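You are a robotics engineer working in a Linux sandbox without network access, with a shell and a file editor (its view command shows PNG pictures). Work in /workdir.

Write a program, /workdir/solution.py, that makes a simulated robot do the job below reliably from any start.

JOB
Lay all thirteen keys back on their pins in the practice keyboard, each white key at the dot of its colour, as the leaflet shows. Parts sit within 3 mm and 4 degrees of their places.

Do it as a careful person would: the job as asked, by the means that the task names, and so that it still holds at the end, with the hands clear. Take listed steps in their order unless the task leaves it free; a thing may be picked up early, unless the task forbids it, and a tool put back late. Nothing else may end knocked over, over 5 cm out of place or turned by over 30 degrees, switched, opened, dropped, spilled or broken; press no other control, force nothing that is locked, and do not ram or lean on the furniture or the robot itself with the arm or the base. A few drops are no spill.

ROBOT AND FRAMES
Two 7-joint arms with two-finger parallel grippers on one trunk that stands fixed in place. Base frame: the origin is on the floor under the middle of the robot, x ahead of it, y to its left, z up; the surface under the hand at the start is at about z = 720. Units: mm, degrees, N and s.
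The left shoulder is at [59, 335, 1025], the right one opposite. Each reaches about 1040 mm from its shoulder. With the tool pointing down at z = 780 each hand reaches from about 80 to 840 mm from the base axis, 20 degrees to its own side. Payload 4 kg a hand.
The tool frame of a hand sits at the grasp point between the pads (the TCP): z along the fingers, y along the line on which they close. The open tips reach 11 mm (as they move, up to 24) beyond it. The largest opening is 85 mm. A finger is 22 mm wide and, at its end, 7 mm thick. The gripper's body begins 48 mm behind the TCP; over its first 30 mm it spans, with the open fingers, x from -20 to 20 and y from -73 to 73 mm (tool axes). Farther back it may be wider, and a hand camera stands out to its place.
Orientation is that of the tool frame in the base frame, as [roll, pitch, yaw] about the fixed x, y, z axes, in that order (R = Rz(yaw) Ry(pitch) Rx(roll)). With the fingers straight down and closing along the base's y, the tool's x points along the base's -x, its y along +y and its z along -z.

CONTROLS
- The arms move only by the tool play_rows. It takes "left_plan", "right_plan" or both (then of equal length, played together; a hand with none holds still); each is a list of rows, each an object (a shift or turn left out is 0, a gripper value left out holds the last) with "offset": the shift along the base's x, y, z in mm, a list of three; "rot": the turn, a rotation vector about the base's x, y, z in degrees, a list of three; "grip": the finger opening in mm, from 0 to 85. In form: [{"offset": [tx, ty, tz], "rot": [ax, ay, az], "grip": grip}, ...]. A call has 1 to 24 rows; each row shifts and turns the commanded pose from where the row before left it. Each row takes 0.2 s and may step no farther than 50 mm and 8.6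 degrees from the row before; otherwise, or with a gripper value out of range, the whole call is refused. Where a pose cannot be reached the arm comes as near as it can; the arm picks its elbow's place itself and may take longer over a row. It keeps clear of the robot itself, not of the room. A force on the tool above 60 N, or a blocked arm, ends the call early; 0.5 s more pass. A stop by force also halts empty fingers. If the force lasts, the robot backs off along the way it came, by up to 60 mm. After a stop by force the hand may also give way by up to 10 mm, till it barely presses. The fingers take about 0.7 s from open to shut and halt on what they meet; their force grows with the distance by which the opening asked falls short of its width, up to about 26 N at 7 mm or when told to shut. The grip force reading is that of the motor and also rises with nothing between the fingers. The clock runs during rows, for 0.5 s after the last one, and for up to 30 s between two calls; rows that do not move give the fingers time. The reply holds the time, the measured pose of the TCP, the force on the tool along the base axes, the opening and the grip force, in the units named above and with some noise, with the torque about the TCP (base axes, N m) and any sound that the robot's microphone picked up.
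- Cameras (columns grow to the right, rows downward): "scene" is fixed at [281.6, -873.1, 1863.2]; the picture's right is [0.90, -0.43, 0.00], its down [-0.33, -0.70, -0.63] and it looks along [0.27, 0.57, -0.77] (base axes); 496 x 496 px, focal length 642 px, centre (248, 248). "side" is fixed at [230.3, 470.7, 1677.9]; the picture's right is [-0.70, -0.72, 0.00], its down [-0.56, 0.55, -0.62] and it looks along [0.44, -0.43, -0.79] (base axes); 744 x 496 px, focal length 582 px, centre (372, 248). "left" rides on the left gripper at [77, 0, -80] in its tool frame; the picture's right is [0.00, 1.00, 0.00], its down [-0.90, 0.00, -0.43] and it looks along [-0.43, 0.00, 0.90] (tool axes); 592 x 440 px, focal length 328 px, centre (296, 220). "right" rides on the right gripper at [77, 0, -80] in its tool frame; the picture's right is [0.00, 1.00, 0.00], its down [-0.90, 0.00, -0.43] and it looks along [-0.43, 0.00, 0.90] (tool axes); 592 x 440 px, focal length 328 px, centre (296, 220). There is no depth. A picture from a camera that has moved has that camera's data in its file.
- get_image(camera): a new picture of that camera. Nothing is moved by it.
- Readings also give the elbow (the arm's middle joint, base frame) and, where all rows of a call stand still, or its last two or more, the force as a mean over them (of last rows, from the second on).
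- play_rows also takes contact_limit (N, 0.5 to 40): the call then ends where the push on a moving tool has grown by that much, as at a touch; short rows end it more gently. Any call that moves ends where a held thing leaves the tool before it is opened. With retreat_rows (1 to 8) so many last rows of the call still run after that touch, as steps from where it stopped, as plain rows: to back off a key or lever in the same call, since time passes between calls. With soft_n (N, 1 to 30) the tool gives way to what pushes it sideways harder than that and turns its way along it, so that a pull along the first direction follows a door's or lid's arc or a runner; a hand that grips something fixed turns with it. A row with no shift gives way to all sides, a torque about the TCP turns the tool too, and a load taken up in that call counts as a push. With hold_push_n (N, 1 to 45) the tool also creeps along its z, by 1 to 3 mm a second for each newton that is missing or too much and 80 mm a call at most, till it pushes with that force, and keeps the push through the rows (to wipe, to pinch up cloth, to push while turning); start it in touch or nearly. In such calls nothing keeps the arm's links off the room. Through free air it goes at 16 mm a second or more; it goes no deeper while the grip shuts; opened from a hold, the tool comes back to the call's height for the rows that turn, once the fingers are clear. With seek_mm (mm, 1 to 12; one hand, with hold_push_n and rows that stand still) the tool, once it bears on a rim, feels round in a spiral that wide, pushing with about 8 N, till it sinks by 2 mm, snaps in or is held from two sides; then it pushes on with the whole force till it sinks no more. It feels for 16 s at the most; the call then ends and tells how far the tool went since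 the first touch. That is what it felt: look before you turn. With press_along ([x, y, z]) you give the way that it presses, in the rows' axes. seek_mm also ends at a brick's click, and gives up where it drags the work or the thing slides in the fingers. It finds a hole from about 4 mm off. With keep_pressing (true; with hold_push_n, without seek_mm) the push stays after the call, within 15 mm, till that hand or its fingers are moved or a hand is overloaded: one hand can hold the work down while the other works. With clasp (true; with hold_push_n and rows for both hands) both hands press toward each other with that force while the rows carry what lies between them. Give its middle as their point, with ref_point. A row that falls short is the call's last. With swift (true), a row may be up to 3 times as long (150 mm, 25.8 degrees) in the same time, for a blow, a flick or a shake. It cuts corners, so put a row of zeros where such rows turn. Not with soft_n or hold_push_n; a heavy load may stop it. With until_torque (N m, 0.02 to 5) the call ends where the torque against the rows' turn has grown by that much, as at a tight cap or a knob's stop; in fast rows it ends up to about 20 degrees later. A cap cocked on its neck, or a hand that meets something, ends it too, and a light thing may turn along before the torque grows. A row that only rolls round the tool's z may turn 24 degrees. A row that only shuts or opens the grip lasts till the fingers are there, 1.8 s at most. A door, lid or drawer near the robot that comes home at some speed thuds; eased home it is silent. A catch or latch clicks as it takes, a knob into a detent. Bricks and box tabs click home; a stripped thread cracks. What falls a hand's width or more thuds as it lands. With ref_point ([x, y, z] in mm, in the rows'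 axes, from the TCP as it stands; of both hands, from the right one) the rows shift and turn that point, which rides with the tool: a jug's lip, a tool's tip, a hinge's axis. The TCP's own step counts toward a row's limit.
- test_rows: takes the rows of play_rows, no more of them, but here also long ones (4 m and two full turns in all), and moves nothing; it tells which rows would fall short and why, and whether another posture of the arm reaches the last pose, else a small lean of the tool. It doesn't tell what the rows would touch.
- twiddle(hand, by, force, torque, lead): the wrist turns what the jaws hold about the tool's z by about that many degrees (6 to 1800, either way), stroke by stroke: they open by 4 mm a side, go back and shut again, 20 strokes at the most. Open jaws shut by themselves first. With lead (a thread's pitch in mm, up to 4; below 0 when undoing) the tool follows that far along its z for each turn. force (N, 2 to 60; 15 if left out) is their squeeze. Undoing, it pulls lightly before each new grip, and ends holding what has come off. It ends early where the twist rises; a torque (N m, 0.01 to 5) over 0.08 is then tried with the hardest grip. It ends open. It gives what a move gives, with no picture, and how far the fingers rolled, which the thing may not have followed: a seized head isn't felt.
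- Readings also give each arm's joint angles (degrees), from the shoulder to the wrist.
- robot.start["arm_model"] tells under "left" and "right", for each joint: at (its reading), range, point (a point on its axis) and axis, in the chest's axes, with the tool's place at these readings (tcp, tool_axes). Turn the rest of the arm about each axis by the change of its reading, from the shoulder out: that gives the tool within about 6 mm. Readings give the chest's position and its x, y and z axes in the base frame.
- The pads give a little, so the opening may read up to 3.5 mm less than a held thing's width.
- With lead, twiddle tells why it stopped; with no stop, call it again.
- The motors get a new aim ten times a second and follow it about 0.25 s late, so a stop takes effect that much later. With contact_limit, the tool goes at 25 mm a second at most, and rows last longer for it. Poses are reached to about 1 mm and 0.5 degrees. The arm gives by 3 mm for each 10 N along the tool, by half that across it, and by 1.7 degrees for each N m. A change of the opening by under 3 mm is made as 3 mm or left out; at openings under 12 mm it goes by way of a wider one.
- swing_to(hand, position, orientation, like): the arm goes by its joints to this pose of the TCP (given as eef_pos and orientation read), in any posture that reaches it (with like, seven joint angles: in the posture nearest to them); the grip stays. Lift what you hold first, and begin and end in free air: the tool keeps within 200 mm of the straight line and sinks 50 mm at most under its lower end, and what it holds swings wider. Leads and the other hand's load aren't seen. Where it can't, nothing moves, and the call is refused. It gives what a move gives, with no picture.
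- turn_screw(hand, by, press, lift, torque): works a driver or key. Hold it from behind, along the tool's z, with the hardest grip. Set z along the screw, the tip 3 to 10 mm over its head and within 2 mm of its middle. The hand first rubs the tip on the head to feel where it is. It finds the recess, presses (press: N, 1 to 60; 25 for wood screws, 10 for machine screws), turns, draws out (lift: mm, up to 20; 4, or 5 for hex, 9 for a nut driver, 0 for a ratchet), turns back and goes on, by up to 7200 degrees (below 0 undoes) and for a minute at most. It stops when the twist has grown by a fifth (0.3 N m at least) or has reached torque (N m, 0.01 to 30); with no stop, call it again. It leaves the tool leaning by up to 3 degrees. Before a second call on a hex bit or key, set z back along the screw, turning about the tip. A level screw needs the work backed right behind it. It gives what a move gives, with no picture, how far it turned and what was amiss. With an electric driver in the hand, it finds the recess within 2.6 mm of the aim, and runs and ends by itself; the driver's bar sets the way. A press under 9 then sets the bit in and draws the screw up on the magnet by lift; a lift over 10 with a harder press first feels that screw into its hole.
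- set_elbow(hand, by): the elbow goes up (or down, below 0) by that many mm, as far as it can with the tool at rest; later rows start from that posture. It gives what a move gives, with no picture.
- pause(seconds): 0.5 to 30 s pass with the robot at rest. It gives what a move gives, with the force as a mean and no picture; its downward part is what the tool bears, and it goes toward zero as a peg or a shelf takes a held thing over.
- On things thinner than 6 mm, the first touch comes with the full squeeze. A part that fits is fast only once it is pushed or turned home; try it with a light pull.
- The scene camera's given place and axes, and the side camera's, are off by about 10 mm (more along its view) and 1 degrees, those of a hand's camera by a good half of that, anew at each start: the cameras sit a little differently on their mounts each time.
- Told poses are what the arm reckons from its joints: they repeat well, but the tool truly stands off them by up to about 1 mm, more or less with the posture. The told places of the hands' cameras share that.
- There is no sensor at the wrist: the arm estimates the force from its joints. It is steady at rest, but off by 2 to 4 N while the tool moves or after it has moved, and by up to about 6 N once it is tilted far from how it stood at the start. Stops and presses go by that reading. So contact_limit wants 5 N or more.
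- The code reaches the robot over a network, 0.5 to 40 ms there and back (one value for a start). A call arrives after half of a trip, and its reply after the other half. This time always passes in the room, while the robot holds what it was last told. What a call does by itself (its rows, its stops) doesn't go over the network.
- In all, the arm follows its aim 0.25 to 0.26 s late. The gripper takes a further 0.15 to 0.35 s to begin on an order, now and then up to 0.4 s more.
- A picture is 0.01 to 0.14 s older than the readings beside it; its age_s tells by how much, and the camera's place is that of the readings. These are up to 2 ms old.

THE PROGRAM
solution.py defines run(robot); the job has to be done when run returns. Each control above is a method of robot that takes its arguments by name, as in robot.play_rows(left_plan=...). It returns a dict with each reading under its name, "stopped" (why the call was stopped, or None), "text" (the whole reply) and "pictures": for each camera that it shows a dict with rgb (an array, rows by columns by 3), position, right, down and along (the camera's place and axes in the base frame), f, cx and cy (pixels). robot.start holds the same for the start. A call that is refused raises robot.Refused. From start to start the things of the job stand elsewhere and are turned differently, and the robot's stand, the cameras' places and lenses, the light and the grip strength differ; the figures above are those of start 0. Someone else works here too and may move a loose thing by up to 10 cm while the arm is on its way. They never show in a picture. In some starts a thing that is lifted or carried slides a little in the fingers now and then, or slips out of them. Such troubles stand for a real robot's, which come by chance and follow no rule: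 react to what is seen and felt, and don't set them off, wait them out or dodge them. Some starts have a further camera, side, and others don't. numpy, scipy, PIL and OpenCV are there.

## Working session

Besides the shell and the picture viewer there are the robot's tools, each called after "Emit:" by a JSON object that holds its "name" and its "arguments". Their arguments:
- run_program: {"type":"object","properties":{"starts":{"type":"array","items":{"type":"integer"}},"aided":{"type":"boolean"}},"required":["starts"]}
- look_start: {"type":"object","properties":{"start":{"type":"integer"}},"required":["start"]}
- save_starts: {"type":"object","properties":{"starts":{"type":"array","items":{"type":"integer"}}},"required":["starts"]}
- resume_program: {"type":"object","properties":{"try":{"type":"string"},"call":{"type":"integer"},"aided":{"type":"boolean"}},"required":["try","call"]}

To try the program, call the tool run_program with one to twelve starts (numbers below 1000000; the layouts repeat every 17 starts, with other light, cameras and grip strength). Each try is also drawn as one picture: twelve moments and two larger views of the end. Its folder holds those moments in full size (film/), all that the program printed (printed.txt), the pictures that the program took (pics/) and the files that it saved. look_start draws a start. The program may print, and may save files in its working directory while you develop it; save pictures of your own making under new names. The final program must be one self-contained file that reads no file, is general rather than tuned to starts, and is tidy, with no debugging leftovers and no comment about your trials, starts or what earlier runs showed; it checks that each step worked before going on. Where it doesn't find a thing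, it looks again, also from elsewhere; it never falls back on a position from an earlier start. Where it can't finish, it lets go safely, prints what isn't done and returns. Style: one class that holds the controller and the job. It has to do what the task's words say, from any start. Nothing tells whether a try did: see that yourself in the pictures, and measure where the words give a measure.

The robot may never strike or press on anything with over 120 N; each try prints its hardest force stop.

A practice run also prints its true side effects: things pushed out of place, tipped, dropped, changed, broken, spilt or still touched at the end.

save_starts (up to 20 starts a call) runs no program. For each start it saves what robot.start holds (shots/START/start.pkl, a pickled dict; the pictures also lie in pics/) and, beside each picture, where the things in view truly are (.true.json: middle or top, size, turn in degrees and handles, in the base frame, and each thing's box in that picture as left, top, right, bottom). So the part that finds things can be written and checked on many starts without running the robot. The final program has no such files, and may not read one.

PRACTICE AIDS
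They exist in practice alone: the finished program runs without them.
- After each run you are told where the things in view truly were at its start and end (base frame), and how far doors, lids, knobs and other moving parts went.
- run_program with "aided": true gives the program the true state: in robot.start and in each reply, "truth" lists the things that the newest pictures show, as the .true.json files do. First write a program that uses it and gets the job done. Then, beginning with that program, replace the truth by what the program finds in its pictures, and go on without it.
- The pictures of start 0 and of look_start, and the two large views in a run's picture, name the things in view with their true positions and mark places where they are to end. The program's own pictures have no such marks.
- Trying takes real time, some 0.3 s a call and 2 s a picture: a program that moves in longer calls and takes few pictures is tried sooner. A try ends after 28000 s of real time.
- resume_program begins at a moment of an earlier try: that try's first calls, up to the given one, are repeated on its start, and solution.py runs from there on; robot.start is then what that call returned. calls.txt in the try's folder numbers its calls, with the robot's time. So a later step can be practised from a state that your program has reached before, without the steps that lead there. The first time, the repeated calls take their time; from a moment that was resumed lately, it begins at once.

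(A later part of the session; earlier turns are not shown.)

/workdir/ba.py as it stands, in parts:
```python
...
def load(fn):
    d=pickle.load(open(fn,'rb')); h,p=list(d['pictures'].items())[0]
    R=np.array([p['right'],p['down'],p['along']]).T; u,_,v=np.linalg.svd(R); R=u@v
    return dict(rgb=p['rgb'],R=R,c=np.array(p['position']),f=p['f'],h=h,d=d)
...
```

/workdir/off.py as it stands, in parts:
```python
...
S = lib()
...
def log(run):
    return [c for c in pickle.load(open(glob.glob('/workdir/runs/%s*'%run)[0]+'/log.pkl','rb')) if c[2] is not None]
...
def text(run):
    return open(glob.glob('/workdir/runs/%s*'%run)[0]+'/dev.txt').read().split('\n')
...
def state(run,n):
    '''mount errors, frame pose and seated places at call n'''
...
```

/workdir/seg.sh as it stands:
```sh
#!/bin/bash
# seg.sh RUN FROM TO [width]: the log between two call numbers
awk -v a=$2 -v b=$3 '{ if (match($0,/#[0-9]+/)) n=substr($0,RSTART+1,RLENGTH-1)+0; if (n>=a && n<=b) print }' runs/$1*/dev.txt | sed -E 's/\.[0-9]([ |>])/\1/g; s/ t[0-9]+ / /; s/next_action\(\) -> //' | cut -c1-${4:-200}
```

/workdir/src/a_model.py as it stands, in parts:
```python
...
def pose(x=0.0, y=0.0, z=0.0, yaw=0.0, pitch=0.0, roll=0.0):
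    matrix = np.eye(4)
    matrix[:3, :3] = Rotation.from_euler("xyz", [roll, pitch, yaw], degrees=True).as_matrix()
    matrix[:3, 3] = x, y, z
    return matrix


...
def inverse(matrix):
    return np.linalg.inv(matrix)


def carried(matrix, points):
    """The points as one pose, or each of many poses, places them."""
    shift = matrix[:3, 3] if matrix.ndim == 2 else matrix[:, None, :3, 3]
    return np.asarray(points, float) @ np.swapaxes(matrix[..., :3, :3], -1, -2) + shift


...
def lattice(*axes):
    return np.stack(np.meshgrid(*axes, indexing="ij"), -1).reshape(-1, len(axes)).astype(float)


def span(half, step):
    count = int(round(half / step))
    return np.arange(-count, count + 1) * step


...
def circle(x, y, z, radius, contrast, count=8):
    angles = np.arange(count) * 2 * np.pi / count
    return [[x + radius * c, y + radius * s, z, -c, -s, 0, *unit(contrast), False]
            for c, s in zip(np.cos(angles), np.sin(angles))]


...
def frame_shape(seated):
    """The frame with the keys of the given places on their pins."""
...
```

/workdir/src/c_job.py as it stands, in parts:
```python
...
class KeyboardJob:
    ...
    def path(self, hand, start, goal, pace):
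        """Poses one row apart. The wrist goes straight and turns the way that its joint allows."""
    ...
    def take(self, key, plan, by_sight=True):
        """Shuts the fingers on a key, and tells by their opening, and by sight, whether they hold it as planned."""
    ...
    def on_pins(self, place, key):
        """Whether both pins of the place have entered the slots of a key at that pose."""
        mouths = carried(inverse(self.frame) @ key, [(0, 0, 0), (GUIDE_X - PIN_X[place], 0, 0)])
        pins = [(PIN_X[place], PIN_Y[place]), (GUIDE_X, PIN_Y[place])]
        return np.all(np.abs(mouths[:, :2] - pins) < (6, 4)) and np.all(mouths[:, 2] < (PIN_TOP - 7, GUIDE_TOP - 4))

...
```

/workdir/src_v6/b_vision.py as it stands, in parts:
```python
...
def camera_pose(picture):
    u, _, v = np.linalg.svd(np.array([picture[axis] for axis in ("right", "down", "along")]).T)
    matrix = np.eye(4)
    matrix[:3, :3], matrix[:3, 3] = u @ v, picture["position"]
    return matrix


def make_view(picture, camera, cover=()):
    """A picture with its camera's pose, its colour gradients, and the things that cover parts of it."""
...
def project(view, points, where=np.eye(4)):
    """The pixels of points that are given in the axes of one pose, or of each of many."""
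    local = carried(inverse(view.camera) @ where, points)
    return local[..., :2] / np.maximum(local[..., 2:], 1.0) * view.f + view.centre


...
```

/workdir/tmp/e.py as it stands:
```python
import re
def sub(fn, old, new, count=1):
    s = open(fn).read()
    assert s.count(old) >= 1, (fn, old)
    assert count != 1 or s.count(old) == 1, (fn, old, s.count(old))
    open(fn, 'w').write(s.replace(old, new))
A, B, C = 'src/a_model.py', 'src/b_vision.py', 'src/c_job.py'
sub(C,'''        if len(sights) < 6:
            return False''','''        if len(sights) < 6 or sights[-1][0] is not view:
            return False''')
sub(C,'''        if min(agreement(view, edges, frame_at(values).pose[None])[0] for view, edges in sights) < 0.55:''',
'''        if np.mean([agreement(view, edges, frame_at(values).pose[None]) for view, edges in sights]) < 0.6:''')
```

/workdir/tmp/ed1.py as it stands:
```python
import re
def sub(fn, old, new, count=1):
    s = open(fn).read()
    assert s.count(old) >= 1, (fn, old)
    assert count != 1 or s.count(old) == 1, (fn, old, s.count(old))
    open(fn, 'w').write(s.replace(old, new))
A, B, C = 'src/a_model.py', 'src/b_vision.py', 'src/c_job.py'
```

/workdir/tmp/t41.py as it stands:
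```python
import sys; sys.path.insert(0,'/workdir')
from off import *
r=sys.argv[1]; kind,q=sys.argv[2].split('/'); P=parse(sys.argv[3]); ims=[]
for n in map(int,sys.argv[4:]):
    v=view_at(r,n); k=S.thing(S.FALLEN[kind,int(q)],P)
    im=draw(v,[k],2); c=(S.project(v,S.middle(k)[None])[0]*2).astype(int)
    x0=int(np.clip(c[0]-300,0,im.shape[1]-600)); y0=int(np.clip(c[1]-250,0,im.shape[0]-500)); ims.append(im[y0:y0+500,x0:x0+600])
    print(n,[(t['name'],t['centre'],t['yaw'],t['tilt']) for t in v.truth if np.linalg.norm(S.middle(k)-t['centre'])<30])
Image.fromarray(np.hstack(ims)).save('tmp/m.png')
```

Emit:
{"name": "run_program", "arguments": {"starts": [120,122,124,125,126,130,132,135], "aided": true}}

```text
start 120: the program ran to its end; ended at 774 s after 449 calls; force stops 0; side effects: none; picture: runs/019_start120/film.png
truly, at the start (base frame, mm): keyboard frame middle [713.0, -106.0, 750.0], turned -87.0 degrees; white key middle [794.0, 297.0, 734.0], turned -90.0 degrees; black key middle [722.0, 91.0, 735.0], turned -90.0 degrees; white key middle [774.0, -421.0, 734.0], turned -88.0 degrees; black key middle [715.0, -312.0, 735.0], turned -90.0 degrees; white key middle [706.0, 54.0, 734.0], turned -89.0 degrees; white key middle [671.0, -530.0, 734.0], turned -95.0 degrees; black key middle [701.0, 390.0, 735.0], turned -68.0 degrees; white key middle [661.0, 194.0, 734.0], turned -84.0 degrees; black key middle [694.0, 261.0, 735.0], turned -88.0 degrees; white key middle [658.0, -265.0, 734.0], turned -95.0 degrees; black key middle [699.0, -479.0, 735.0], turned -93.0 degrees; white key middle [644.0, 135.0, 734.0], turned -91.0 degrees; white key middle [669.0, -360.0, 734.0], turned -95.0 degrees
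truly, at the end (base frame, mm): keyboard frame middle [713.0, -106.0, 750.0], turned -87.0 degrees; white key middle [719.0, -23.0, 760.0], turned -87.0 degrees; black key middle [749.0, -101.0, 761.0], turned -87.0 degrees; white key middle [720.0, -47.0, 760.0], turned -87.0 degrees; black key middle [750.0, -128.0, 761.0], turned -87.0 degrees; white key middle [722.0, -71.0, 760.0], turned -87.0 degrees; white key middle [723.0, -94.0, 760.0], turned -87.0 degrees; black key middle [745.0, -32.0, 761.0], turned -87.0 degrees; white key middle [725.0, -117.0, 760.0], turned -87.0 degrees; black key middle [746.0, -60.0, 761.0], turned -87.0 degrees; white key middle [726.0, -141.0, 760.0], turned -87.0 degrees; black key middle [752.0, -154.0, 761.0], turned -87.0 degrees; white key middle [727.0, -165.0, 760.0], turned -87.0 degrees; white key middle [728.0, -188.0, 760.0], turned -87.0 degrees; white dinghy middle [581.0, 480.0, 728.0], turned -90.0 degrees; steel ballast middle [581.0, 575.0, 735.0], turned -90.0 degrees
#78 t163 relay(low C/3<806.0 320.3 720.0|0.0 0.0 2.7>, plan(left c=8.7 tip=[25.  0.  6.] 180.0 -20.0 0.0>)) ->
All thirteen keys sit on their pins.
real 763 s, cpu 79 s, sim 774 s

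start 122: the program ran to its end; ended at 836 s after 467 calls; force stops 0; side effects: none; picture: runs/019_start122/film.png
truly, at the start (base frame, mm): keyboard frame middle [667.0, -135.0, 750.0], turned -91.0 degrees; white key middle [698.0, 258.0, 734.0], turned -91.0 degrees; black key middle [741.0, 67.0, 735.0], turned -94.0 degrees; white key middle [636.0, -438.0, 734.0], turned -91.0 degrees; black key middle [722.0, -321.0, 735.0], turned -94.0 degrees; white key middle [673.0, 31.0, 734.0], turned -95.0 degrees; white key middle [758.0, -562.0, 734.0], turned -91.0 degrees; black key middle [670.0, 362.0, 735.0], turned 113.0 degrees; white key middle [669.0, 176.0, 734.0], turned -98.0 degrees; black key middle [726.0, 220.0, 735.0], turned -93.0 degrees; white key middle [679.0, -282.0, 734.0], turned -93.0 degrees; black key middle [686.0, -519.0, 735.0], turned -93.0 degrees; white key middle [651.0, 118.0, 734.0], turned -92.0 degrees; white key middle [640.0, -376.0, 734.0], turned -86.0 degrees
truly, at the end (base frame, mm): keyboard frame middle [667.0, -135.0, 750.0], turned -91.0 degrees; white key middle [679.0, -53.0, 760.0], turned -91.0 degrees; black key middle [704.0, -91.0, 761.0], turned -91.0 degrees; white key middle [680.0, -76.0, 760.0], turned -91.0 degrees; black key middle [704.0, -132.0, 761.0], turned -91.0 degrees; white key middle [679.0, -100.0, 760.0], turned -91.0 degrees; white key middle [679.0, -123.0, 760.0], turned -91.0 degrees; black key middle [705.0, -63.0, 761.0], turned -91.0 degrees; white key middle [679.0, -147.0, 760.0], turned -91.0 degrees; black key middle [703.0, -186.0, 761.0], turned -91.0 degrees; white key middle [679.0, -171.0, 760.0], turned -91.0 degrees; black key middle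 [704.0, -159.0, 761.0], turned -91.0 degrees; white key middle [678.0, -195.0, 760.0], turned -91.0 degrees; white key middle [678.0, -218.0, 760.0], turned -91.0 degrees; white dinghy middle [599.0, 465.0, 728.0], turned -93.0 degrees; steel ballast middle [604.0, 560.0, 735.0], turned -93.0 degrees
#88 t186 relay(low C/0<713.7 238.0 720.0|-0.0 0.0 -5.1> s=1.00 n=115, plan(left c=12.8 tip=[-108.   -5.    8.]
All thirteen keys sit on their pins.
real 812 s, cpu 83 s, sim 836 s

start 124: the program ran to its end; ended at 1466 s after 724 calls; force stops 0; side effects: none; picture: runs/019_start124/film.png
truly, at the start (base frame, mm): keyboard frame middle [563.0, -434.0, 750.0], turned -131.0 degrees; white key middle [785.0, -127.0, 734.0], turned -131.0 degrees; black key middle [664.0, -252.0, 735.0], turned -125.0 degrees; white key middle [374.0, -686.0, 734.0], turned -133.0 degrees; black key middle [409.0, -571.0, 735.0], turned -130.0 degrees; white key middle [629.0, -302.0, 734.0], turned -130.0 degrees; white key middle [275.0, -747.0, 734.0], turned -134.0 degrees; black key middle [902.0, -88.0, 735.0], turned -99.0 degrees; white key middle [700.0, -159.0, 734.0], turned -131.0 degrees; black key middle [775.0, -166.0, 735.0], turned -130.0 degrees; white key middle [420.0, -519.0, 734.0], turned -136.0 degrees; black key middle [295.0, -693.0, 735.0], turned -124.0 degrees; white key middle [714.0, -231.0, 734.0], turned -129.0 degrees; white key middle [383.0, -615.0, 734.0], turned -129.0 degrees
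truly, at the end (base frame, mm): keyboard frame middle [563.0, -434.0, 750.0], turned -131.0 degrees; white key middle [626.0, -380.0, 760.0], turned -131.0 degrees; black key middle [575.0, -476.0, 761.0], turned -131.0 degrees; white key middle [610.0, -397.0, 760.0], turned -131.0 degrees; black key middle [620.0, -425.0, 761.0], turned -131.0 degrees; white key middle [595.0, -415.0, 760.0], turned -131.0 degrees; white key middle [580.0, -433.0, 760.0], turned -131.0 degrees; black key middle [558.0, -496.0, 761.0], turned -132.0 degrees; white key middle [564.0, -451.0, 760.0], turned -131.0 degrees; black key middle [639.0, -404.0, 761.0], turned -131.0 degrees; white key middle [549.0, -468.0, 760.0], turned -132.0 degrees; black key middle [593.0, -455.0, 761.0], turned -131.0 degrees; white key middle [533.0, -485.0, 760.0], turned -132.0 degrees; white key middle [518.0, -504.0, 760.0], turned -131.0 degrees
   STOP #43 stopped in row 4 (right hand): the held thing left the tool; the commanded pose is now the
All thirteen keys sit on their pins.
real 1647 s, cpu 389 s, sim 1466 s

start 125: the program ran to its end; ended at 1029 s after 540 calls; force stops 0; side effects: none; picture: runs/019_start125/film.png
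truly, at the start (base frame, mm): keyboard frame middle [666.0, -51.0, 750.0], turned -91.0 degrees; white key middle [678.0, 356.0, 734.0], turned -97.0 degrees; black key middle [729.0, 158.0, 735.0], turned -91.0 degrees; white key middle [691.0, -347.0, 734.0], turned -88.0 degrees; black key middle [648.0, -252.0, 735.0], turned -93.0 degrees; white key middle [681.0, 126.0, 734.0], turned -92.0 degrees; white key middle [652.0, -442.0, 734.0], turned -93.0 degrees; black key middle [801.0, 444.0, 735.0], turned -87.0 degrees; white key middle [692.0, 270.0, 734.0], turned -92.0 degrees; black key middle [745.0, 305.0, 735.0], turned -90.0 degrees; white key middle [684.0, -202.0, 734.0], turned -95.0 degrees; black key middle [728.0, -393.0, 735.0], turned -93.0 degrees; white key middle [708.0, 198.0, 734.0], turned -93.0 degrees; white key middle [742.0, -295.0, 734.0], turned -90.0 degrees
truly, at the end (base frame, mm): keyboard frame middle [666.0, -51.0, 750.0], turned -91.0 degrees; white key middle [680.0, 30.0, 760.0], turned -91.0 degrees; black key middle [704.0, -7.0, 761.0], turned -92.0 degrees; white key middle [679.0, 8.0, 760.0], turned -92.0 degrees; black key middle [702.0, -49.0, 761.0], turned -92.0 degrees; white key middle [679.0, -16.0, 760.0], turned -92.0 degrees; white key middle [678.0, -40.0, 760.0], turned -91.0 degrees; black key middle [705.0, 21.0, 761.0], turned -92.0 degrees; white key middle [678.0, -63.0, 760.0], turned -92.0 degrees; black key middle [702.0, -103.0, 761.0], turned -92.0 degrees; white key middle [677.0, -87.0, 760.0], turned -92.0 degrees; black key middle [703.0, -76.0, 761.0], turned -91.0 degrees; white key middle [677.0, -110.0, 760.0], turned -91.0 degrees; white key middle [676.0, -134.0, 760.0],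 turned -91.0 degrees; white dinghy middle [596.0, 550.0, 728.0], turned -91.0 degrees; steel ballast middle [599.0, 645.0, 735.0], turned -91.0 degrees
#123 t243 check_hold(right, view123) -> False s=0.65 n=62 w=28.3 F=[-2.1, -2.5, 0.7] <-114.0 1.0 28.4|180.0 -1
All thirteen keys sit on their pins.
real 1058 s, cpu 199 s, sim 1029 s

start 126: the program ran to its end; ended at 1153 s after 613 calls; force stops 0; side effects: none; picture: runs/019_start126/film.png
truly, at the start (base frame, mm): keyboard frame middle [703.0, 1.0, 750.0], turned 88.0 degrees; white key middle [674.0, 398.0, 734.0], turned -84.0 degrees; black key middle [725.0, 225.0, 735.0], turned -87.0 degrees; white key middle [670.0, -296.0, 734.0], turned -83.0 degrees; black key middle [735.0, -198.0, 735.0], turned -86.0 degrees; white key middle [682.0, 154.0, 734.0], turned -87.0 degrees; white key middle [761.0, -409.0, 734.0], turned -80.0 degrees; black key middle [661.0, 455.0, 735.0], turned -92.0 degrees; white key middle [645.0, 304.0, 734.0], turned -88.0 degrees; black key middle [691.0, 352.0, 735.0], turned -92.0 degrees; white key middle [701.0, -151.0, 734.0], turned -87.0 degrees; black key middle [774.0, -349.0, 735.0], turned -86.0 degrees; white key middle [717.0, 263.0, 734.0], turned -87.0 degrees; white key middle [665.0, -239.0, 734.0], turned -88.0 degrees; kindling tray middle [430.0, -823.0, 735.0], turned -87.0 degrees; thumb nut middle [426.0, -949.0, 878.0], turned -87.0 degrees
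truly, at the end (base frame, mm): keyboard frame middle [703.0, 1.0, 750.0], turned 88.0 degrees; white key middle [690.0, -80.0, 760.0], turned 88.0 degrees; black key middle [667.0, 0.0, 761.0], turned 88.0 degrees; white key middle [690.0, -57.0, 760.0], turned 88.0 degrees; black key middle [664.0, -42.0, 761.0], turned 88.0 degrees; white key middle [691.0, -34.0, 760.0], turned 88.0 degrees; white key middle [691.0, -10.0, 760.0], turned 88.0 degrees; black key middle [668.0, 26.0, 761.0], turned 88.0 degrees; white key middle [693.0, 14.0, 760.0], turned 88.0 degrees; black key middle [669.0, 53.0, 761.0], turned 88.0 degrees; white key middle [693.0, 37.0, 760.0], turned 88.0 degrees; black key middle [663.0, -70.0, 761.0], turned 88.0 degrees; white key middle [693.0, 60.0, 760.0], turned 88.0 degrees; white key middle [695.0, 84.0, 760.0], turned 88.0 degrees; white dinghy middle [547.0, 585.0, 728.0], turned -87.0 degrees; steel ballast middle [542.0, 680.0, 735.0], turned -87.0 degrees
   SOUND #90 heard: thud
All thirteen keys sit on their pins.
real 1135 s, cpu 169 s, sim 1153 s

start 130: the program ran to its end; ended at 1258 s after 658 calls; force stops 0; side effects: none; picture: runs/019_start130/film.png
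truly, at the start (base frame, mm): keyboard frame middle [689.0, -102.0, 750.0], turned -96.0 degrees; white key middle [733.0, 301.0, 734.0], turned -102.0 degrees; black key middle [699.0, 100.0, 735.0], turned -91.0 degrees; white key middle [623.0, -414.0, 734.0], turned -96.0 degrees; black key middle [796.0, -322.0, 735.0], turned -96.0 degrees; white key middle [685.0, 41.0, 734.0], turned -94.0 degrees; white key middle [643.0, -514.0, 734.0], turned -95.0 degrees; black key middle [904.0, 419.0, 735.0], turned -105.0 degrees; white key middle [743.0, 191.0, 734.0], turned -97.0 degrees; black key middle [743.0, 248.0, 735.0], turned -96.0 degrees; white key middle [672.0, -253.0, 734.0], turned -98.0 degrees; black key middle [690.0, -471.0, 735.0], turned -94.0 degrees; white key middle [702.0, 142.0, 734.0], turned -94.0 degrees; white key middle [668.0, -365.0, 734.0], turned -95.0 degrees; white dinghy middle [634.0, 487.0, 728.0], turned -95.0 degrees
truly, at the end (base frame, mm): keyboard frame middle [689.0, -102.0, 750.0], turned -96.0 degrees; white key middle [709.0, -22.0, 760.0], turned -96.0 degrees; black key middle [725.0, -102.0, 761.0], turned -96.0 degrees; white key middle [707.0, -45.0, 760.0], turned -96.0 degrees; black key middle [724.0, -129.0, 761.0], turned -97.0 degrees; white key middle [705.0, -68.0, 760.0], turned -96.0 degrees; white key middle [702.0, -91.0, 760.0], turned -96.0 degrees; black key middle [733.0, -34.0, 761.0], turned -96.0 degrees; white key middle [700.0, -115.0, 760.0], turned -96.0 degrees; black key middle [731.0, -61.0, 761.0], turned -96.0 degrees; white key middle [697.0, -138.0, 760.0], turned -96.0 degrees; black key middle [721.0, -156.0, 761.0], turned -96.0 degrees; white key middle [695.0, -162.0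, 760.0], turned -96.0 degrees; white key middle [692.0, -185.0, 760.0], turned -96.0 degrees; white dinghy middle [634.0, 487.0, 728.0], turned -95.0 degrees
#95 t217 roll(low C/3<753.3 317.4 720.0|0.0 -0.0 -15.0>, plan(left c=19.2 tip=[ 0. 20.  3.] 180.0 10.0 90.0>))
All thirteen keys sit on their pins.
real 1314 s, cpu 239 s, sim 1258 s

start 132: the program ran to its end; ended at 924 s after 486 calls; force stops 0; side effects: none; picture: runs/019_start132/film.png
truly, at the start (base frame, mm): keyboard frame middle [686.0, -16.0, 750.0], turned -86.0 degrees; white key middle [743.0, 380.0, 734.0], turned -90.0 degrees; black key middle [720.0, 180.0, 735.0], turned -90.0 degrees; white key middle [743.0, -305.0, 734.0], turned -86.0 degrees; black key middle [737.0, -202.0, 735.0], turned -92.0 degrees; white key middle [668.0, 136.0, 734.0], turned -90.0 degrees; white key middle [712.0, -418.0, 734.0], turned -97.0 degrees; black key middle [689.0, 449.0, 735.0], turned -108.0 degrees; white key middle [670.0, 280.0, 734.0], turned -86.0 degrees; black key middle [711.0, 337.0, 735.0], turned -92.0 degrees; white key middle [701.0, -165.0, 734.0], turned -89.0 degrees; black key middle [722.0, -364.0, 735.0], turned -93.0 degrees; white key middle [672.0, 228.0, 734.0], turned -92.0 degrees; white key middle [710.0, -248.0, 734.0], turned -92.0 degrees; white dinghy middle [569.0, 573.0, 728.0], turned -90.0 degrees
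truly, at the end (base frame, mm): keyboard frame middle [686.0, -16.0, 750.0], turned -86.0 degrees; white key middle [692.0, 68.0, 760.0], turned -86.0 degrees; black key middle [723.0, -9.0, 761.0], turned -87.0 degrees; white key middle [694.0, 44.0, 760.0], turned -86.0 degrees; black key middle [725.0, -37.0, 761.0], turned -86.0 degrees; white key middle [695.0, 20.0, 760.0], turned -86.0 degrees; white key middle [697.0, -3.0, 760.0], turned -86.0 degrees; black key middle [718.0, 60.0, 761.0], turned -87.0 degrees; white key middle [698.0, -26.0, 760.0], turned -86.0 degrees; black key middle [719.0, 31.0, 761.0], turned -86.0 degrees; white key middle [700.0, -50.0, 760.0], turned -86.0 degrees; black key middle [726.0, -64.0, 761.0], turned -86.0 degrees; white key middle [702.0, -74.0, 760.0], turned -86.0 degrees; white key middle [703.0, -97.0, 760.0], turned -86.0 degrees; white dinghy middle [569.0, 573.0, 728.0], turned -90.0 degrees; steel ballast middle [568.0, 668.0, 735.0], turned -90.0 degrees
#118 t244 relay(D/1<759.2 -333.4 722.7|0.0 1.4 3.1>, plan(right c=12.8 tip=[77. -0.  6.] 180.0 -20.0 0.0>)) ->
All thirteen keys sit on their pins.
real 974 s, cpu 178 s, sim 924 s

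start 135: the program ran to its end; ended at 859 s after 481 calls; force stops 0; side effects: none; picture: runs/019_start135/film.png
truly, at the start (base frame, mm): keyboard frame middle [699.0, 36.0, 750.0], turned -82.0 degrees; white key middle [674.0, 459.0, 734.0], turned -84.0 degrees; black key middle [686.0, 248.0, 735.0], turned -81.0 degrees; white key middle [719.0, -257.0, 734.0], turned -83.0 degrees; black key middle [739.0, -160.0, 735.0], turned -83.0 degrees; white key middle [697.0, 194.0, 734.0], turned -77.0 degrees; white key middle [749.0, -361.0, 734.0], turned -90.0 degrees; black key middle [671.0, 563.0, 735.0], turned -42.0 degrees; white key middle [659.0, 357.0, 734.0], turned -83.0 degrees; black key middle [671.0, 402.0, 735.0], turned -89.0 degrees; white key middle [705.0, -112.0, 734.0], turned -82.0 degrees; black key middle [742.0, -298.0, 735.0], turned -75.0 degrees; white key middle [648.0, 292.0, 734.0], turned -81.0 degrees; white key middle [696.0, -210.0, 734.0], turned -79.0 degrees
truly, at the end (base frame, mm): keyboard frame middle [699.0, 36.0, 750.0], turned -82.0 degrees; white key middle [700.0, 119.0, 760.0], turned -82.0 degrees; black key middle [735.0, 44.0, 761.0], turned -82.0 degrees; white key middle [703.0, 96.0, 760.0], turned -82.0 degrees; black key middle [739.0, 18.0, 761.0], turned -83.0 degrees; white key middle [706.0, 73.0, 760.0], turned -83.0 degrees; white key middle [708.0, 50.0, 760.0], turned -82.0 degrees; black key middle [725.0, 113.0, 761.0], turned -83.0 degrees; white key middle [712.0, 27.0, 760.0], turned -83.0 degrees; black key middle [729.0, 86.0, 761.0], turned -82.0 degrees; white key middle [715.0, 3.0, 760.0], turned -83.0 degrees; black key middle [742.0, -9.0,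 761.0], turned -82.0 degrees; white key middle [718.0, -21.0, 760.0], turned -83.0 degrees; white key middle [721.0, -44.0, 760.0], turned -82.0 degrees; white dinghy middle [495.0, 616.0, 728.0], turned -83.0 degrees; steel ballast middle [484.0, 710.0, 735.0], turned -83.0 degrees
#53 t116 take(low C/0<687.0 464.8 720.0|0.0 0.0 5.6> s=1.00 n=123, plan(left c=4.2 tip=[44.  0.  6.] 180.0 -15
All thirteen keys sit on their pins.
real 874 s, cpu 119 s, sim 859 s
```

```bash
cd /workdir; rm -rf src_v6; cp -r src src_v6; python3 seq.py 019; grep -h "calibrate(.*False" runs/019*/dev.txt | cut -c1-150; grep -c "on_pins.*False" runs/019*/dev.txt; grep -hE "swing.*False|travel|REFUSED" runs/019*/dev.txt | cut -c1-150; grep -h STOP runs/01[789]*/dev.txt | sed -E 's/.*hand\): //' | sort | uniq -c
```

```text
019_start120 s4 |58:lowC relay3 roll3 L10 |305:k |317:k roll1 |346:k |358:k |370:k roll1 L3 .
019_start122 s10 |72:lowC relay0 L1 |119:k L2 |174:k L1 |212:E drag0 relay0 |257:E L1 |290:F L5 roll1 L3 .
019_start124 s4 SLIP L1 |74:k L1 lay-103 L1 |136:k L1 relay0 L1 SLIP |208:F L1 drag0 lay-249 SLIP |261:k L1 |298:G L1 relay1 drag2-344 relay1 roll1-382 roll1-396 roll1-410 roll1-424 roll1-441 |457:A roll1 L1 roll1-509 roll1-523 roll1-537 relay1 roll1-577 L2 SLIP L1 drag1 relay1-672 relay1-682 roll3-700 L1 .
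019_start125 s4 |58:lowC L2 |109:D relay3 relay3 roll3 |183:D relay0^ L1 |253:k L3 |333:k L1 |367:G L3 drag3 relay3 roll3 L3 .
019_start126 s3 |57:lowC L1 |91:k L7 |271:k L2 roll1 |347:k relay1^ relay3 roll3 |425:k relay1 roll1 |476:B relay0^ L1 SLIP relay0^ L2 .
019_start130 s13 |78:lowC roll3 |107:lowC |119:lowC relay1 roll1 L2 lay-207 relay0 L2 relay0 L1 SLIP SLIP |321:F relay1 roll1 |370:F L2 SLIP |432:G relay1 roll1 L3 SLIP drag0 SLIP relay1-575 roll1 L3 .
019_start132 s4 L2 |98:D relay1 roll1 SLIP L2 |197:E relay0 L3 SLIP L1 |321:k relay0^-347 relay0^ L1 |403:A L4 .
019_start135 s4 lay-53 L1 |84:k L6 |218:G relay1^ roll1 |275:G L2 |330:A drag0 relay0 |370:A relay0 L2 |437:B L2 .
runs/019_start120/dev.txt:0
runs/019_start122/dev.txt:0
runs/019_start124/dev.txt:0
runs/019_start125/dev.txt:0
runs/019_start126/dev.txt:2
runs/019_start130/dev.txt:0
runs/019_start132/dev.txt:0
runs/019_start135/dev.txt:0
      3 the force on the tool changed by as much as was asked; the
     52 the force on the tool changed by as much as was asked; the 
      7 the force on the tool changed by as much as was asked; the c
      2 the held thing left the tool; the commanded pose is now th
     13 the held thing left the tool; the commanded pose is now the
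      5 the held thing left the tool; the commanded pose is now the 
```

```bash
cd /workdir && ./seg.sh 019_start124 374 397 200 | grep -v search_at; ./seg.sh 019_start124 560 578 200 | grep -v search_at;  ./seg.sh 019_start124 660 700 200 | grep -v search_at; grep -B3 -A6 "on_pins.*False" runs/019_start126/dev.txt | cut -c1-200
```

```text
#374 [roll black/1<659 -265 720|0 0 -41> plan(right c=25 tip=[  0. -12.   9.] 180 -48 90>)] 
   STOP #380 stopped in row 9 (right hand): the force on the tool changed by as much as was asked; the 
#380 move(right, <637 -291 744|180 -48 49>) -> False at <637 -291 748|179 -47 49> q=[-47.1, 70.2, -47.8, 104.3, -33.2, 4.1, 113.4] F=[-0.5, -0.4, 1.9]
#382 take(black/1<659 -266 720|0 -0 -40>, plan(right c=25 tip=[  0. -12.   9.] 180 -48 90>)) -> False s=0.82 n=74 w=26 q=[-46.8, 62.7, -47.2, 105.1, -34.5, 8.8, 109.1]
#382 roll(black/1<659 -266 720|0 -0 -40>, plan(right c=25 tip=[  0. -12.   9.] 180 -48 90>)) -> False 
   fallen [384, 386, 388]: ['black'] -> black/1<659 -265 719|0 -1 -41> s=0.84 n=104 merit 0.82 (4s)
#388 [roll black/1<659 -265 720|0 0 -41> plan(right c=26 tip=[  0. -12.   9.] 180 -48 90>)] 
   STOP #394 stopped in row 9 (right hand): the force on the tool changed by as much as was asked; the 
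#394 move(right, <637 -291 744|180 -48 49>) -> False at <637 -291 748|179 -47 49> q=[-47.6, 70.8, -48.8, 103.9, -17.0, 4.3, 97.5] F=[-2.2, -1.8, 0.9]
#396 take(black/1<659 -266 720|-0 -0 -40>, plan(right c=26 tip=[  0. -12.   9.] 180 -48 90>)) -> False s=0.80 n=74 w=26 q=[-47.9, 63.9, -49.6, 104.7, -18.5, 8.3, 94.0]
#396 roll(black/1<659 -266 720|-0 -0 -40>, plan(right c=26 tip=[  0. -12.   9.] 180 -48 90>)) -> False 
   fallen [398, 400, 402]: ['black'] -> black/1<659 -264 719|0 -1 -41> s=0.83 n=104 merit 0.79 (4s)
#565 [roll black/1<679 -289 720|0 0 138> plan(right c=11 tip=[  0. -20.   3.] 180 10 -90>)] 
#572 take(black/1<680 -289 720|-0 -0 139>, plan(right c=11 tip=[  0. -20.   3.] 180 10 -90>)) -> True s=0.78 n=66 w=18 q=[13.7, 68.5, 16.0, 46.5, -8.3, 73.4, 45.9]
#574 move(right, <683 -285 759|180 -62 48>) -> False at <683 -284 768|178 -59 50> q=[-52.2, 81.8, -57.9, 98.4, -29.0, 4.8, 118.5] F=[-2.2, 2.9, 16.9]
#577 move(right, <684 -284 812|177 -59 50>) -> False at <683 -285 801|179 -62 48> q=[-54.0, 80.1, -60.0, 99.2, -28.7, 7.4, 116.6] F=[0.1, 0.3, -2.7]
#577 roll(black/1<680 -289 720|-0 -0 139>, plan(right c=11 tip=[  0. -20.   3.] 180 10 -90>)) -> False 
#660 stroke(right, <598 -278 756|-179 -0 -130>) -> True <600 -277 756|-179 0 -130>[-0.9, -1.0, 8.0]
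#661 move(right, <600 -277 806|-179 0 -130>) -> False at <598 -278 800|-179 0 -130> q=[5.9, 46.0, 0.9, 85.2, -0.6, 48.6, -135.5] F=[-2.3, 0.6, -2.2]
#661 drag(black/1<623 -327 720|0 -0 -40>, plan(right c=6 tip=[-26.   4.  12.] 180 0 -90>)) -> True 
   fallen [664, 666, 668]: ['black'] -> black/1<616 -296 720|2 -0 -41> s=0.76 n=98 merit 0.76 (5s)
#668 [relay black/1<616 -296 720|0 0 -41> plan(right c=21 tip=[-107.   -7.    5.] 180 -15 0>)] 
#672 approach(black/1<617 -297 720|0 0 -41>, plan(right c=21 tip=[-107.   -7.    5.] 180 -15 0>)) -> False s=0.50 n=55
#672 take(black/1<617 -297 720|0 0 -41>, plan(right c=21 tip=[-107.   -7.    5.] 180 -15 0>)) -> False s=0.50 n=55 w=42 q=[18.6, 39.2, -2.7, 108.1, 31.4, 29.3, -89.0]
#672 relay(black/1<617 -297 720|0 0 -41>, plan(right c=21 tip=[-107.   -7.    5.] 180 -15 0>)) -> False 
   fallen [674, 676, 678]: ['black'] -> black/1<616 -297 720|-0 -0 -40> s=0.75 n=104 merit 0.75 (5s)
#678 [relay black/1<616 -297 720|0 0 -40> plan(right c=22 tip=[-107.   -7.    6.] 180 -20 0>)] 
#682 approach(black/1<617 -297 720|0 -0 -41>, plan(right c=22 tip=[-107.   -7.    6.] 180 -20 0>)) -> False s=0.42 n=60
#682 take(black/1<617 -297 720|0 -0 -41>, plan(right c=22 tip=[-107.   -7.    6.] 180 -20 0>)) -> False s=0.42 n=60 w=43 q=[32.6, 39.4, 13.0, 111.1, 24.7, 23.2, -86.3]
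#682 relay(black/1<617 -297 720|0 -0 -41>, plan(right c=22 tip=[-107.   -7.    6.] 180 -20 0>)) -> False 
   fallen [684, 686, 688]: ['black'] -> black/3<616 -296 719|0 -1 -41> s=0.77 n=111 merit 0.76 (5s)
#688 [roll black/3<616 -297 720|0 0 -41> plan(right c=8 tip=[ 0. 20.  4.] 180 15 90>)] 
#695 take(black/3<617 -296 720|-0 -0 -42>, plan(right c=8 tip=[ 0. 20.  4.] 180 15 90>)) -> True s=0.76 n=75 w=18 q=[0.4, 65.1, -23.0, 59.9, 30.7, 72.9, 22.0]
#697 move(right, <620 -292 760|-180 -57 49>) -> False at <621 -292 767|178 -55 49> q=[-56.8, 78.0, -56.7, 109.5, 40.9, -1.2, 48.3] F=[-5.0, 1.5, 15.0]
#700 move(right, <621 -292 813|178 -55 49>) -> False at <621 -292 805|-179 -57 49> q=[-59.6, 77.0, -62.3, 109.6, 40.1, 3.9, 47.6] F=[-2.0, -0.4, -1.2]
#700 roll(black/3<617 -296 720|-0 -0 -42>, plan(right c=8 tip=[ 0. 20.  4.] 180 15 90>)) -> False 
   STOP #220 stopped in row 6 (left hand): the force on the tool changed by as much as was asked; the c
#220 t406 move(left, <632.4 -0.5 789.8|180.0 -4.8 177.7>) -> False at <632.3 -0.5 802.2|180.0 -4.6 177.7> q=[18.8, 69.5, -37.0, 40.5, 32.3, 81.0, 140.4] F=[-0.3, 0.1, -0.3]
#221 t406 check_hold(left, view221) -> True s=0.96 n=72 w=12.1 F=[-0.3, 0.1, -0.3] <24.0 0.3 27.5|180.0 -4.8 -0.2>
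#221 t406 on_pins(6, <656.5 -1.3 775.1|-0.0 0.1 177.9>) -> False 
#223 t408 check_hold(left, view223) -> True s=0.89 n=72 w=12.1 F=[-1.1, 1.0, -2.1] <25.1 0.4 27.5|180.0 -4.8 -0.2>
#225 t410 check_hold(left, view225) -> True s=0.90 n=72 w=12.1 F=[-1.1, 1.0, -2.2] <24.4 0.4 27.5|180.0 -4.8 -0.3>
#225 t410 frame_in(view225, <703.9 0.6 720.0|0.0 0.0 177.9>) -> <703.6 0.7 720.0|0.0 0.1 177.9> s=0.91 n=217
   STOP #227 stopped in row 6 (left hand): the force on the tool changed by as much as was asked; the c
#227 t413 move(left, <632.5 -0.4 789.8|180.0 -4.8 177.6>) -> False at <632.0 -0.4 802.2|179.9 -4.7 177.7> q=[18.9, 69.5, -36.7, 40.4, 32.0, 81.0, 140.6] F=[0.2, 0.8, 0.7]
#228 t413 check_hold(left, view228) -> True s=0.99 n=72 w=12.1 F=[0.2, 0.8, 0.7] <23.8 0.4 27.5|180.0 -4.8 -0.2>
#228 t413 on_pins(6, <656.2 -0.9 774.6|-0.1 0.1 178.0>) -> False 
#230 t415 check_hold(left, view230) -> True s=0.90 n=72 w=12.1 F=[0.1, 1.3, -1.8] <24.4 0.4 27.5|180.0 -4.8 -0.3>
#232 t417 check_hold(left, view232) -> True s=0.94 n=72 w=12.1 F=[0.4, 0.0, -1.7] <24.9 0.4 27.5|180.0 -4.8 -0.2>
#232 t417 frame_in(view232, <703.6 0.7 720.0|0.0 0.0 177.9>) -> <703.6 0.8 720.0|-0.0 0.1 177.9> s=0.90 n=220
#235 t420 check_hold(left, view235) -> True s=0.93 n=72 w=12.1 F=[-1.6, 2.1, 2.3] <24.6 0.3 27.5|180.0 -4.8 -0.3>
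#235 t420 on_pins(6, <656.8 -0.7 762.2|-0.0 -0.4 177.7>) -> True 
#235 t420 lower_onto_pins(left, 6) -> True 
```

```bash
cd /workdir && cat > tmp/t47.py <<'E'
import sys; sys.path.insert(0,'/workdir')
from off import *
rows=[]
for run in sorted(glob.glob('runs/01[89]*')):
    r=os.path.basename(run); L=log(r); T=text(r)
    for i,l in enumerate(T):
        m=re.match(r'#(\d+) t\d+ roll\((.*?)/(\d)(<.*?>), plan\((\w+) .*\] (\S+) (\S+) (\S+)>\)\) -> (\w+)',l)
        if not m: continue
        tk=[x for x in T[:i] if ' take(' in x][-1]
        if '-> True' not in tk: continue
        n=int(tk[1:].split()[0]); h=m.group(5); a=L[n-2][2]; g=L[n-1][2]; b=L[n][2]; c=L[n+1][2]; d=L[n+2][2]
        dz=sum(x['offset'][2] for x in L[n+1][1][h+'_plan'])
        rows.append((float(m.group(7)),'%s %d %s %s/%s lean %s | grip z%.1f F%.0f | up z%.1f F%.0f | miss %.1f F%.0f p%.0f q3=%.0f q6=%.0f %s'%(r[9:],n,h[0],m.group(2)[:3],m.group(3),m.group(7),a[h+'_eef_pos'][2],a[h+'_ft_force'][2],b[h+'_eef_pos'][2],b[h+'_ft_force'][2],c[h+'_eef_pos'][2]-b[h+'_eef_pos'][2]-dz,c[h+'_ft_force'][2],c[h+'_orientation'][1],c[h+'_joint angles'][2],c[h+'_joint angles'][5],m.group(9)[0])))
for _,s in sorted(rows): print(s)
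E
python3 tmp/t47.py
```

```text
106 476 r bla/3 lean -55.0 | grip z742.9 F1 | up z772.4 F1 | miss 1.8 F2 p27 q3=-45 q6=52 T
106 508 r bla/3 lean -55.0 | grip z743.3 F1 | up z772.9 F-1 | miss 1.4 F1 p27 q3=-21 q6=48 T
106 587 r bla/3 lean -55.0 | grip z743.4 F2 | up z772.5 F-1 | miss 1.6 F1 p27 q3=-19 q6=56 T
110 412 r bla/1 lean -55.0 | grip z743.8 F-1 | up z773.7 F-1 | miss 0.5 F3 p27 q3=34 q6=44 T
125 471 l bla/3 lean -55.0 | grip z743.3 F-4 | up z773.0 F-1 | miss 1.4 F1 p27 q3=-2 q6=87 T
126 458 l bla/1 lean -55.0 | grip z743.5 F-1 | up z774.1 F-0 | miss 0.8 F5 p27 q3=5 q6=74 T
130 588 r bla/1 lean -55.0 | grip z744.2 F-1 | up z773.0 F-2 | miss 1.6 F2 p27 q3=24 q6=78 T
106 418 r bla/1 lean -48.0 | grip z744.7 F1 | up z776.4 F1 | miss 1.0 F-0 p30 q3=46 q6=91 T
102 411 l E/1 lean 10.0 | grip z746.5 F-0 | up z770.5 F0 | miss 2.2 F5 p-62 q3=-69 q6=58 T
106 303 r bla/1 lean 10.0 | grip z745.3 F0 | up z769.8 F-2 | miss 1.5 F2 p-62 q3=-55 q6=-18 T
106 87 r low/3 lean 10.0 | grip z746.3 F-0 | up z771.1 F-2 | miss 2.5 F5 p-62 q3=-55 q6=-13 T
110 278 r bla/3 lean 10.0 | grip z746.1 F0 | up z770.9 F-2 | miss 0.6 F-1 p-62 q3=-56 q6=-11 T
111 465 r bla/1 lean 10.0 | grip z745.3 F1 | up z770.0 F1 | miss 1.6 F5 p-62 q3=69 q6=56 T
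120 330 r bla/1 lean 10.0 | grip z746.1 F-2 | up z770.6 F0 | miss 0.9 F4 p-62 q3=79 q6=67 T
120 383 r bla/1 lean 10.0 | grip z746.2 F-2 | up z770.7 F1 | miss 1.3 F7 p-62 q3=61 q6=53 T
124 572 r bla/1 lean 10.0 | grip z746.7 F-2 | up z773.7 F4 | miss 7.3 F17 p-59 q3=-58 q6=5 F
130 91 l low/3 lean 10.0 | grip z747.1 F2 | up z771.2 F3 | miss 2.1 F7 p-62 q3=73 q6=72 T
135 259 l G/1 lean 10.0 | grip z750.6 F1 | up z772.8 F0 | miss 1.2 F4 p-62 q3=-16 q6=69 T
106 538 r bla/3 lean 15.0 | grip z746.5 F1 | up z772.9 F-1 | miss 0.7 F3 p-57 q3=-74 q6=72 T
111 328 l bla/1 lean 15.0 | grip z745.6 F1 | up z772.0 F-1 | miss 0.5 F4 p-57 q3=-45 q6=62 T
111 401 r bla/3 lean 15.0 | grip z746.6 F2 | up z772.6 F-0 | miss 0.5 F2 p-57 q3=-26 q6=92 T
117 360 r bla/3 lean 15.0 | grip z747.0 F2 | up z775.2 F4 | miss 9.0 F-0 p-54 q3=-50 q6=11 F
124 695 r bla/3 lean 15.0 | grip z746.3 F-1 | up z772.5 F-0 | miss 6.7 F15 p-56 q3=-57 q6=-1 F
126 409 l bla/3 lean 15.0 | grip z746.3 F-1 | up z771.8 F-1 | miss 0.6 F3 p-63 q3=-44 q6=67 T
130 154 l low/1 lean 15.0 | grip z752.3 F1 | up z776.2 F4 | miss 0.7 F4 p-57 q3=65 q6=85 T
130 354 r F/1 lean 15.0 | grip z752.2 F0 | up z772.6 F1 | miss 1.3 F3 p-63 q3=82 q6=78 T
130 465 l G/1 lean 15.0 | grip z751.1 F2 | up z774.9 F2 | miss 1.9 F6 p-57 q3=-48 q6=88 T
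132 131 r D/1 lean 15.0 | grip z750.2 F1 | up z774.8 F3 | miss 1.6 F6 p-57 q3=71 q6=91 T
111 270 l bla/3 lean 20.0 | grip z746.9 F1 | up z774.2 F0 | miss 0.7 F1 p-52 q3=72 q6=93 T
111 299 l bla/1 lean 20.0 | grip z747.4 F-1 | up z774.3 F1 | miss 0.3 F3 p-52 q3=-32 q6=75 T
120 92 l low/3 lean 20.0 | grip z747.2 F-2 | up z774.2 F-0 | miss 2.8 F3 p-52 q3=69 q6=86 T
122 400 l bla/1 lean 20.0 | grip z746.7 F2 | up z774.3 F-1 | miss 1.4 F3 p-52 q3=-49 q6=88 T
124 470 r A/1 lean 20.0 | grip z748.9 F1 | up z775.9 F-1 | miss 1.5 F2 p-52 q3=72 q6=76 T
125 165 r D/3 lean 20.0 | grip z750.3 F-0 | up z776.5 F1 | miss 1.9 F2 p-52 q3=-25 q6=87 T
126 329 l bla/1 lean 20.0 | grip z746.7 F2 | up z773.6 F-0 | miss 2.0 F4 p-52 q3=-36 q6=84 T
```

```bash
cd /workdir && cat > tmp/t48.py <<'E'
import sys; sys.path.insert(0,'/workdir')
from off import *
for r,n in (('019_start124',574),('018_start117',362),('019_start124',697),('017_start89',67),('019_start124',380),('018_start106',377),('018_start106',305),('018_start106',89),('018_start110',280),('018_start106',417)):
    c=log(r)[n-1][2]; ro,p,y=c['right_orientation']; T=S.pose(*c['right_eef_pos'],y,p,ro); _,frame,seated=state(r,n)
    pts=S.carried(S.inverse(T)@frame,S.frame_shape(seated).tops); out=[]
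    for lo,hi in ((0,30),(30,60),(60,90),(90,120),(120,150),(150,200),(200,330)):
        q=pts[(-pts[:,2]>lo)&(-pts[:,2]<=hi)&(np.abs(pts[:,1])<45)]
        out.append('%d,%d,%d'%tuple(q[q[:,0].argmax()]) if len(q) else '-')
    print(r,n,len(seated),out,c['right_wrist_torque'],c['right_elbow'])
E
python3 tmp/t48.py; ls runs/019_start124/film | head -20; grep -n "^57[2-5]\b" runs/019_start124/calls.txt | cut -c1-200; python3 -c "
from off import *
print(log('019_start124')[573][2]['text'])"
```

```text
019_start124 574 9 ['-', '-', '-46,25,-88', '-42,32,-94', '-58,32,-120', '-78,32,-154', '-105,33,-201'] [-1.6, 1.21, -0.19] [307.9, -664.0, 1090.1]
018_start117 362 10 ['-', '-47,-43,-56', '-38,0,-68', '-55,0,-91', '-79,0,-125', '-97,0,-150', '-137,0,-206'] [-0.04, 0.05, 0.22] [294.9, -654.0, 1154.9]
019_start124 697 12 ['-34,-44,-19', '-29,-44,-42', '-30,-7,-61', '-49,-6,-90', '-70,-6,-120', '-99,-5,-163', '-158,-44,-201'] [-1.37, 0.87, -0.22] [278.0, -678.0, 1118.1]
017_start89 67 0 ['-', '-', '-66,-44,-75', '-52,-13,-111', '-60,6,-125', '-75,4,-150', '-109,-1,-207'] [-1.5, 1.99, 0.16] [261.3, -696.0, 1075.9]
019_start124 380 8 ['-', '-29,-43,-58', '-31,-43,-60', '-51,-19,-98', '-79,-20,-128', '-153,-44,-150', '-'] [-0.15, 0.1, 0.16] [323.0, -624.0, 1172.2]
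018_start106 377 8 ['-', '-24,-43,-58', '-26,-43,-60', '-47,0,-98', '-74,0,-129', '-148,-43,-150', '-'] [0.02, -0.14, 0.03] [378.1, -458.9, 1268.0]
018_start106 305 6 ['-', '-', '-', '-', '-', '-93,-44,-192', '-91,1,-211'] [0.18, -0.17, 0.07] [354.7, -625.1, 1079.9]
018_start106 89 0 ['-', '-', '-', '-', '-', '-93,-43,-152', '-132,-43,-200'] [0.38, 0.0, 0.23] [334.0, -644.1, 1082.0]
018_start110 280 8 ['-', '-', '-', '-', '-', '-91,44,-186', '-89,43,-205'] [-0.06, 0.01, -0.02] [362.0, -619.2, 1078.1]
018_start106 417 8 ['-', '-24,-44,-59', '-25,-44,-60', '-46,1,-99', '-74,1,-129', '-147,-44,-151', '-'] [0.2, -0.14, -0.05] [378.0, -459.9, 1266.9]
00_0s.png
01_38s.png
02_95s.png
03_140s.png
04_225s.png
05_319s.png
06_494s.png
07_703s.png
08_879s.png
09_1037s.png
10_1285s.png
11_1466s.png
572:572 1157.2 s play_rows
573:573 1161.1 s play_rows
574:574 1162.6 s play_rows
575:575 1163.9 s play_rows
time: 1162.6
left_eef_pos: [400.3, 434.2, 1003.3]
left_orientation: [-179.8, -10.1, 17.1]
left_ft_force: [0.6, -1.6, -1.1]
left_mean force: [0.61, -1.64, -1.09]
left_wrist_torque: [0.22, 0.07, 0.12]
left_gripper_width: 85.2
left_grip_force: 0.0
left_joint angles: [-8.6, 2.4, 8.7, 113.5, -0.2, 54.1, 0.3]
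left_elbow: [76.9, 338.2, 1444.9]
right_eef_pos: [683.9, -284.5, 768.3]
right_orientation: [178.0, -59.4, 50.1]
right_ft_force: [-2.2, 2.9, 16.9]
right_mean force: [-2.12, 2.91, 16.59]
right_wrist_torque: [-1.6, 1.21, -0.19]
right_gripper_width: 18.0
right_grip_force: 29.0
right_joint angles: [-52.2, 81.8, -57.9, 98.4, -29.0, 4.8, 118.5]
right_elbow: [307.9, -664.0, 1090.1]
right joints allow a turn about the tool's z of: [340.0, -150.0]
chest position: [-0.3, 0.5, 1024.9]
chest axes: [[1.0, 0.0, 0.0004], [0.0, 1.0, -0.0003], [-0.0004, 0.0003, 1.0]]
```

```bash
cd /workdir && cat > tmp/t49.py <<'E'
import sys; sys.path.insert(0,'/workdir')
from off import *
ims=[]
for s in range(17):
    st=pickle.load(open(f'shots/{s}/start.pkl','rb'))
    for cam in ('scene','side','left','right'):
        if cam not in st['pictures']: continue
        p=st['pictures'][cam]; v=S.make_view(p,S.camera_pose(p))
        for h in S.HANDS:
            if h==cam: continue
            r,pi,y=st[h+'_orientation']; T=S.pose(*st[h+'_eef_pos'],y,pi,r); c=S.carried(T,(0,0,-100)); px=S.project(v,c[None])[0]
            d=S.carried(S.inverse(T),v.camera[:3,3])-(0,0,-100); dist=np.linalg.norm(d); w=int(170*v.f/dist)
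            if w*0.6<px[0]<v.rgb.shape[1]-w*0.6 and w*0.6<px[1]<v.rgb.shape[0]-w*0.6:
                sc=220/w; M=np.array([[sc,0,220-sc*px[0]],[0,sc,220-sc*px[1]]]); im=cv2.warpAffine(np.asarray(p['rgb'],np.uint8),M,(440,440),flags=cv2.INTER_CUBIC)
                for q,col in (((0,0,0),(255,0,0)),((0,0,-100),(255,0,0)),((-50,0,-100),(0,255,0))):
                    u=S.project(v,S.carried(T,[q]))[0]; cv2.circle(im,tuple((M@np.r_[u,1]).astype(int).tolist()),3,col,-1)
                ims.append((abs(d[1])/dist-0.3*d[0]/dist+w/300,im))
ims.sort(key=lambda x:-x[0]); print(len(ims)); Image.fromarray(np.hstack([i for _,i in ims[:4]])).save('tmp/m.png')
E
python3 tmp/t49.py
```

```text
57
```

View /workdir/tmp/m.png

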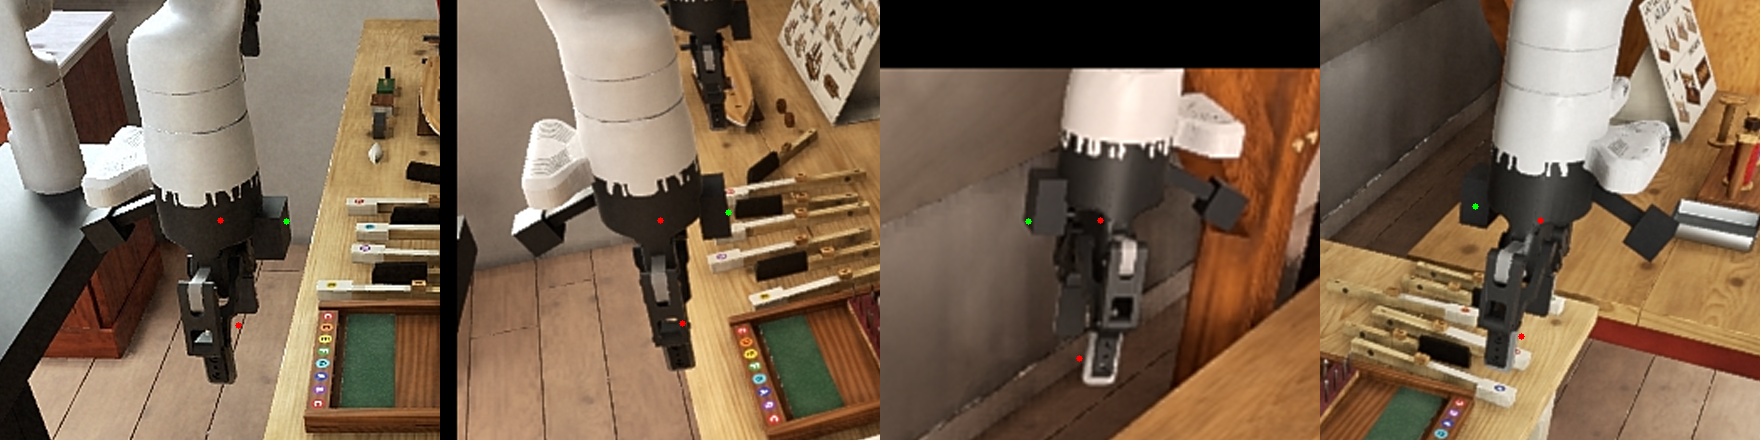

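```bash
cd /workdir && cat tmp/ed1.py > tmp/e.py && cat >> tmp/e.py <<'E'
sub(C,'''    """The same for the whole hand, with its camera and the wrist."""''','''    """The same for the whole hand, with its camera, the box opposite to that, and the wrist."""''')
sub(C,'''lattice([72], span(48, 8), [-135])])''','''lattice([72], span(48, 8), [-135]),
                      lattice([-40, -46, -52], span(24, 4), range(-132, -83, 4))])''')
E
python3 tmp/e.py; python3 tmp/t41.py 019_start124 black/1 '<616.5 -296.5 720|0 0 -41>' 664 668 672
```

```text
664 [('black key', [613.0, -286.0, 726.0], 61.0, 90)]
668 [('black key', [613.0, -286.0, 726.0], 61.0, 90)]
672 [('black key', [613.0, -286.0, 726.0], 61.0, 90)]
```

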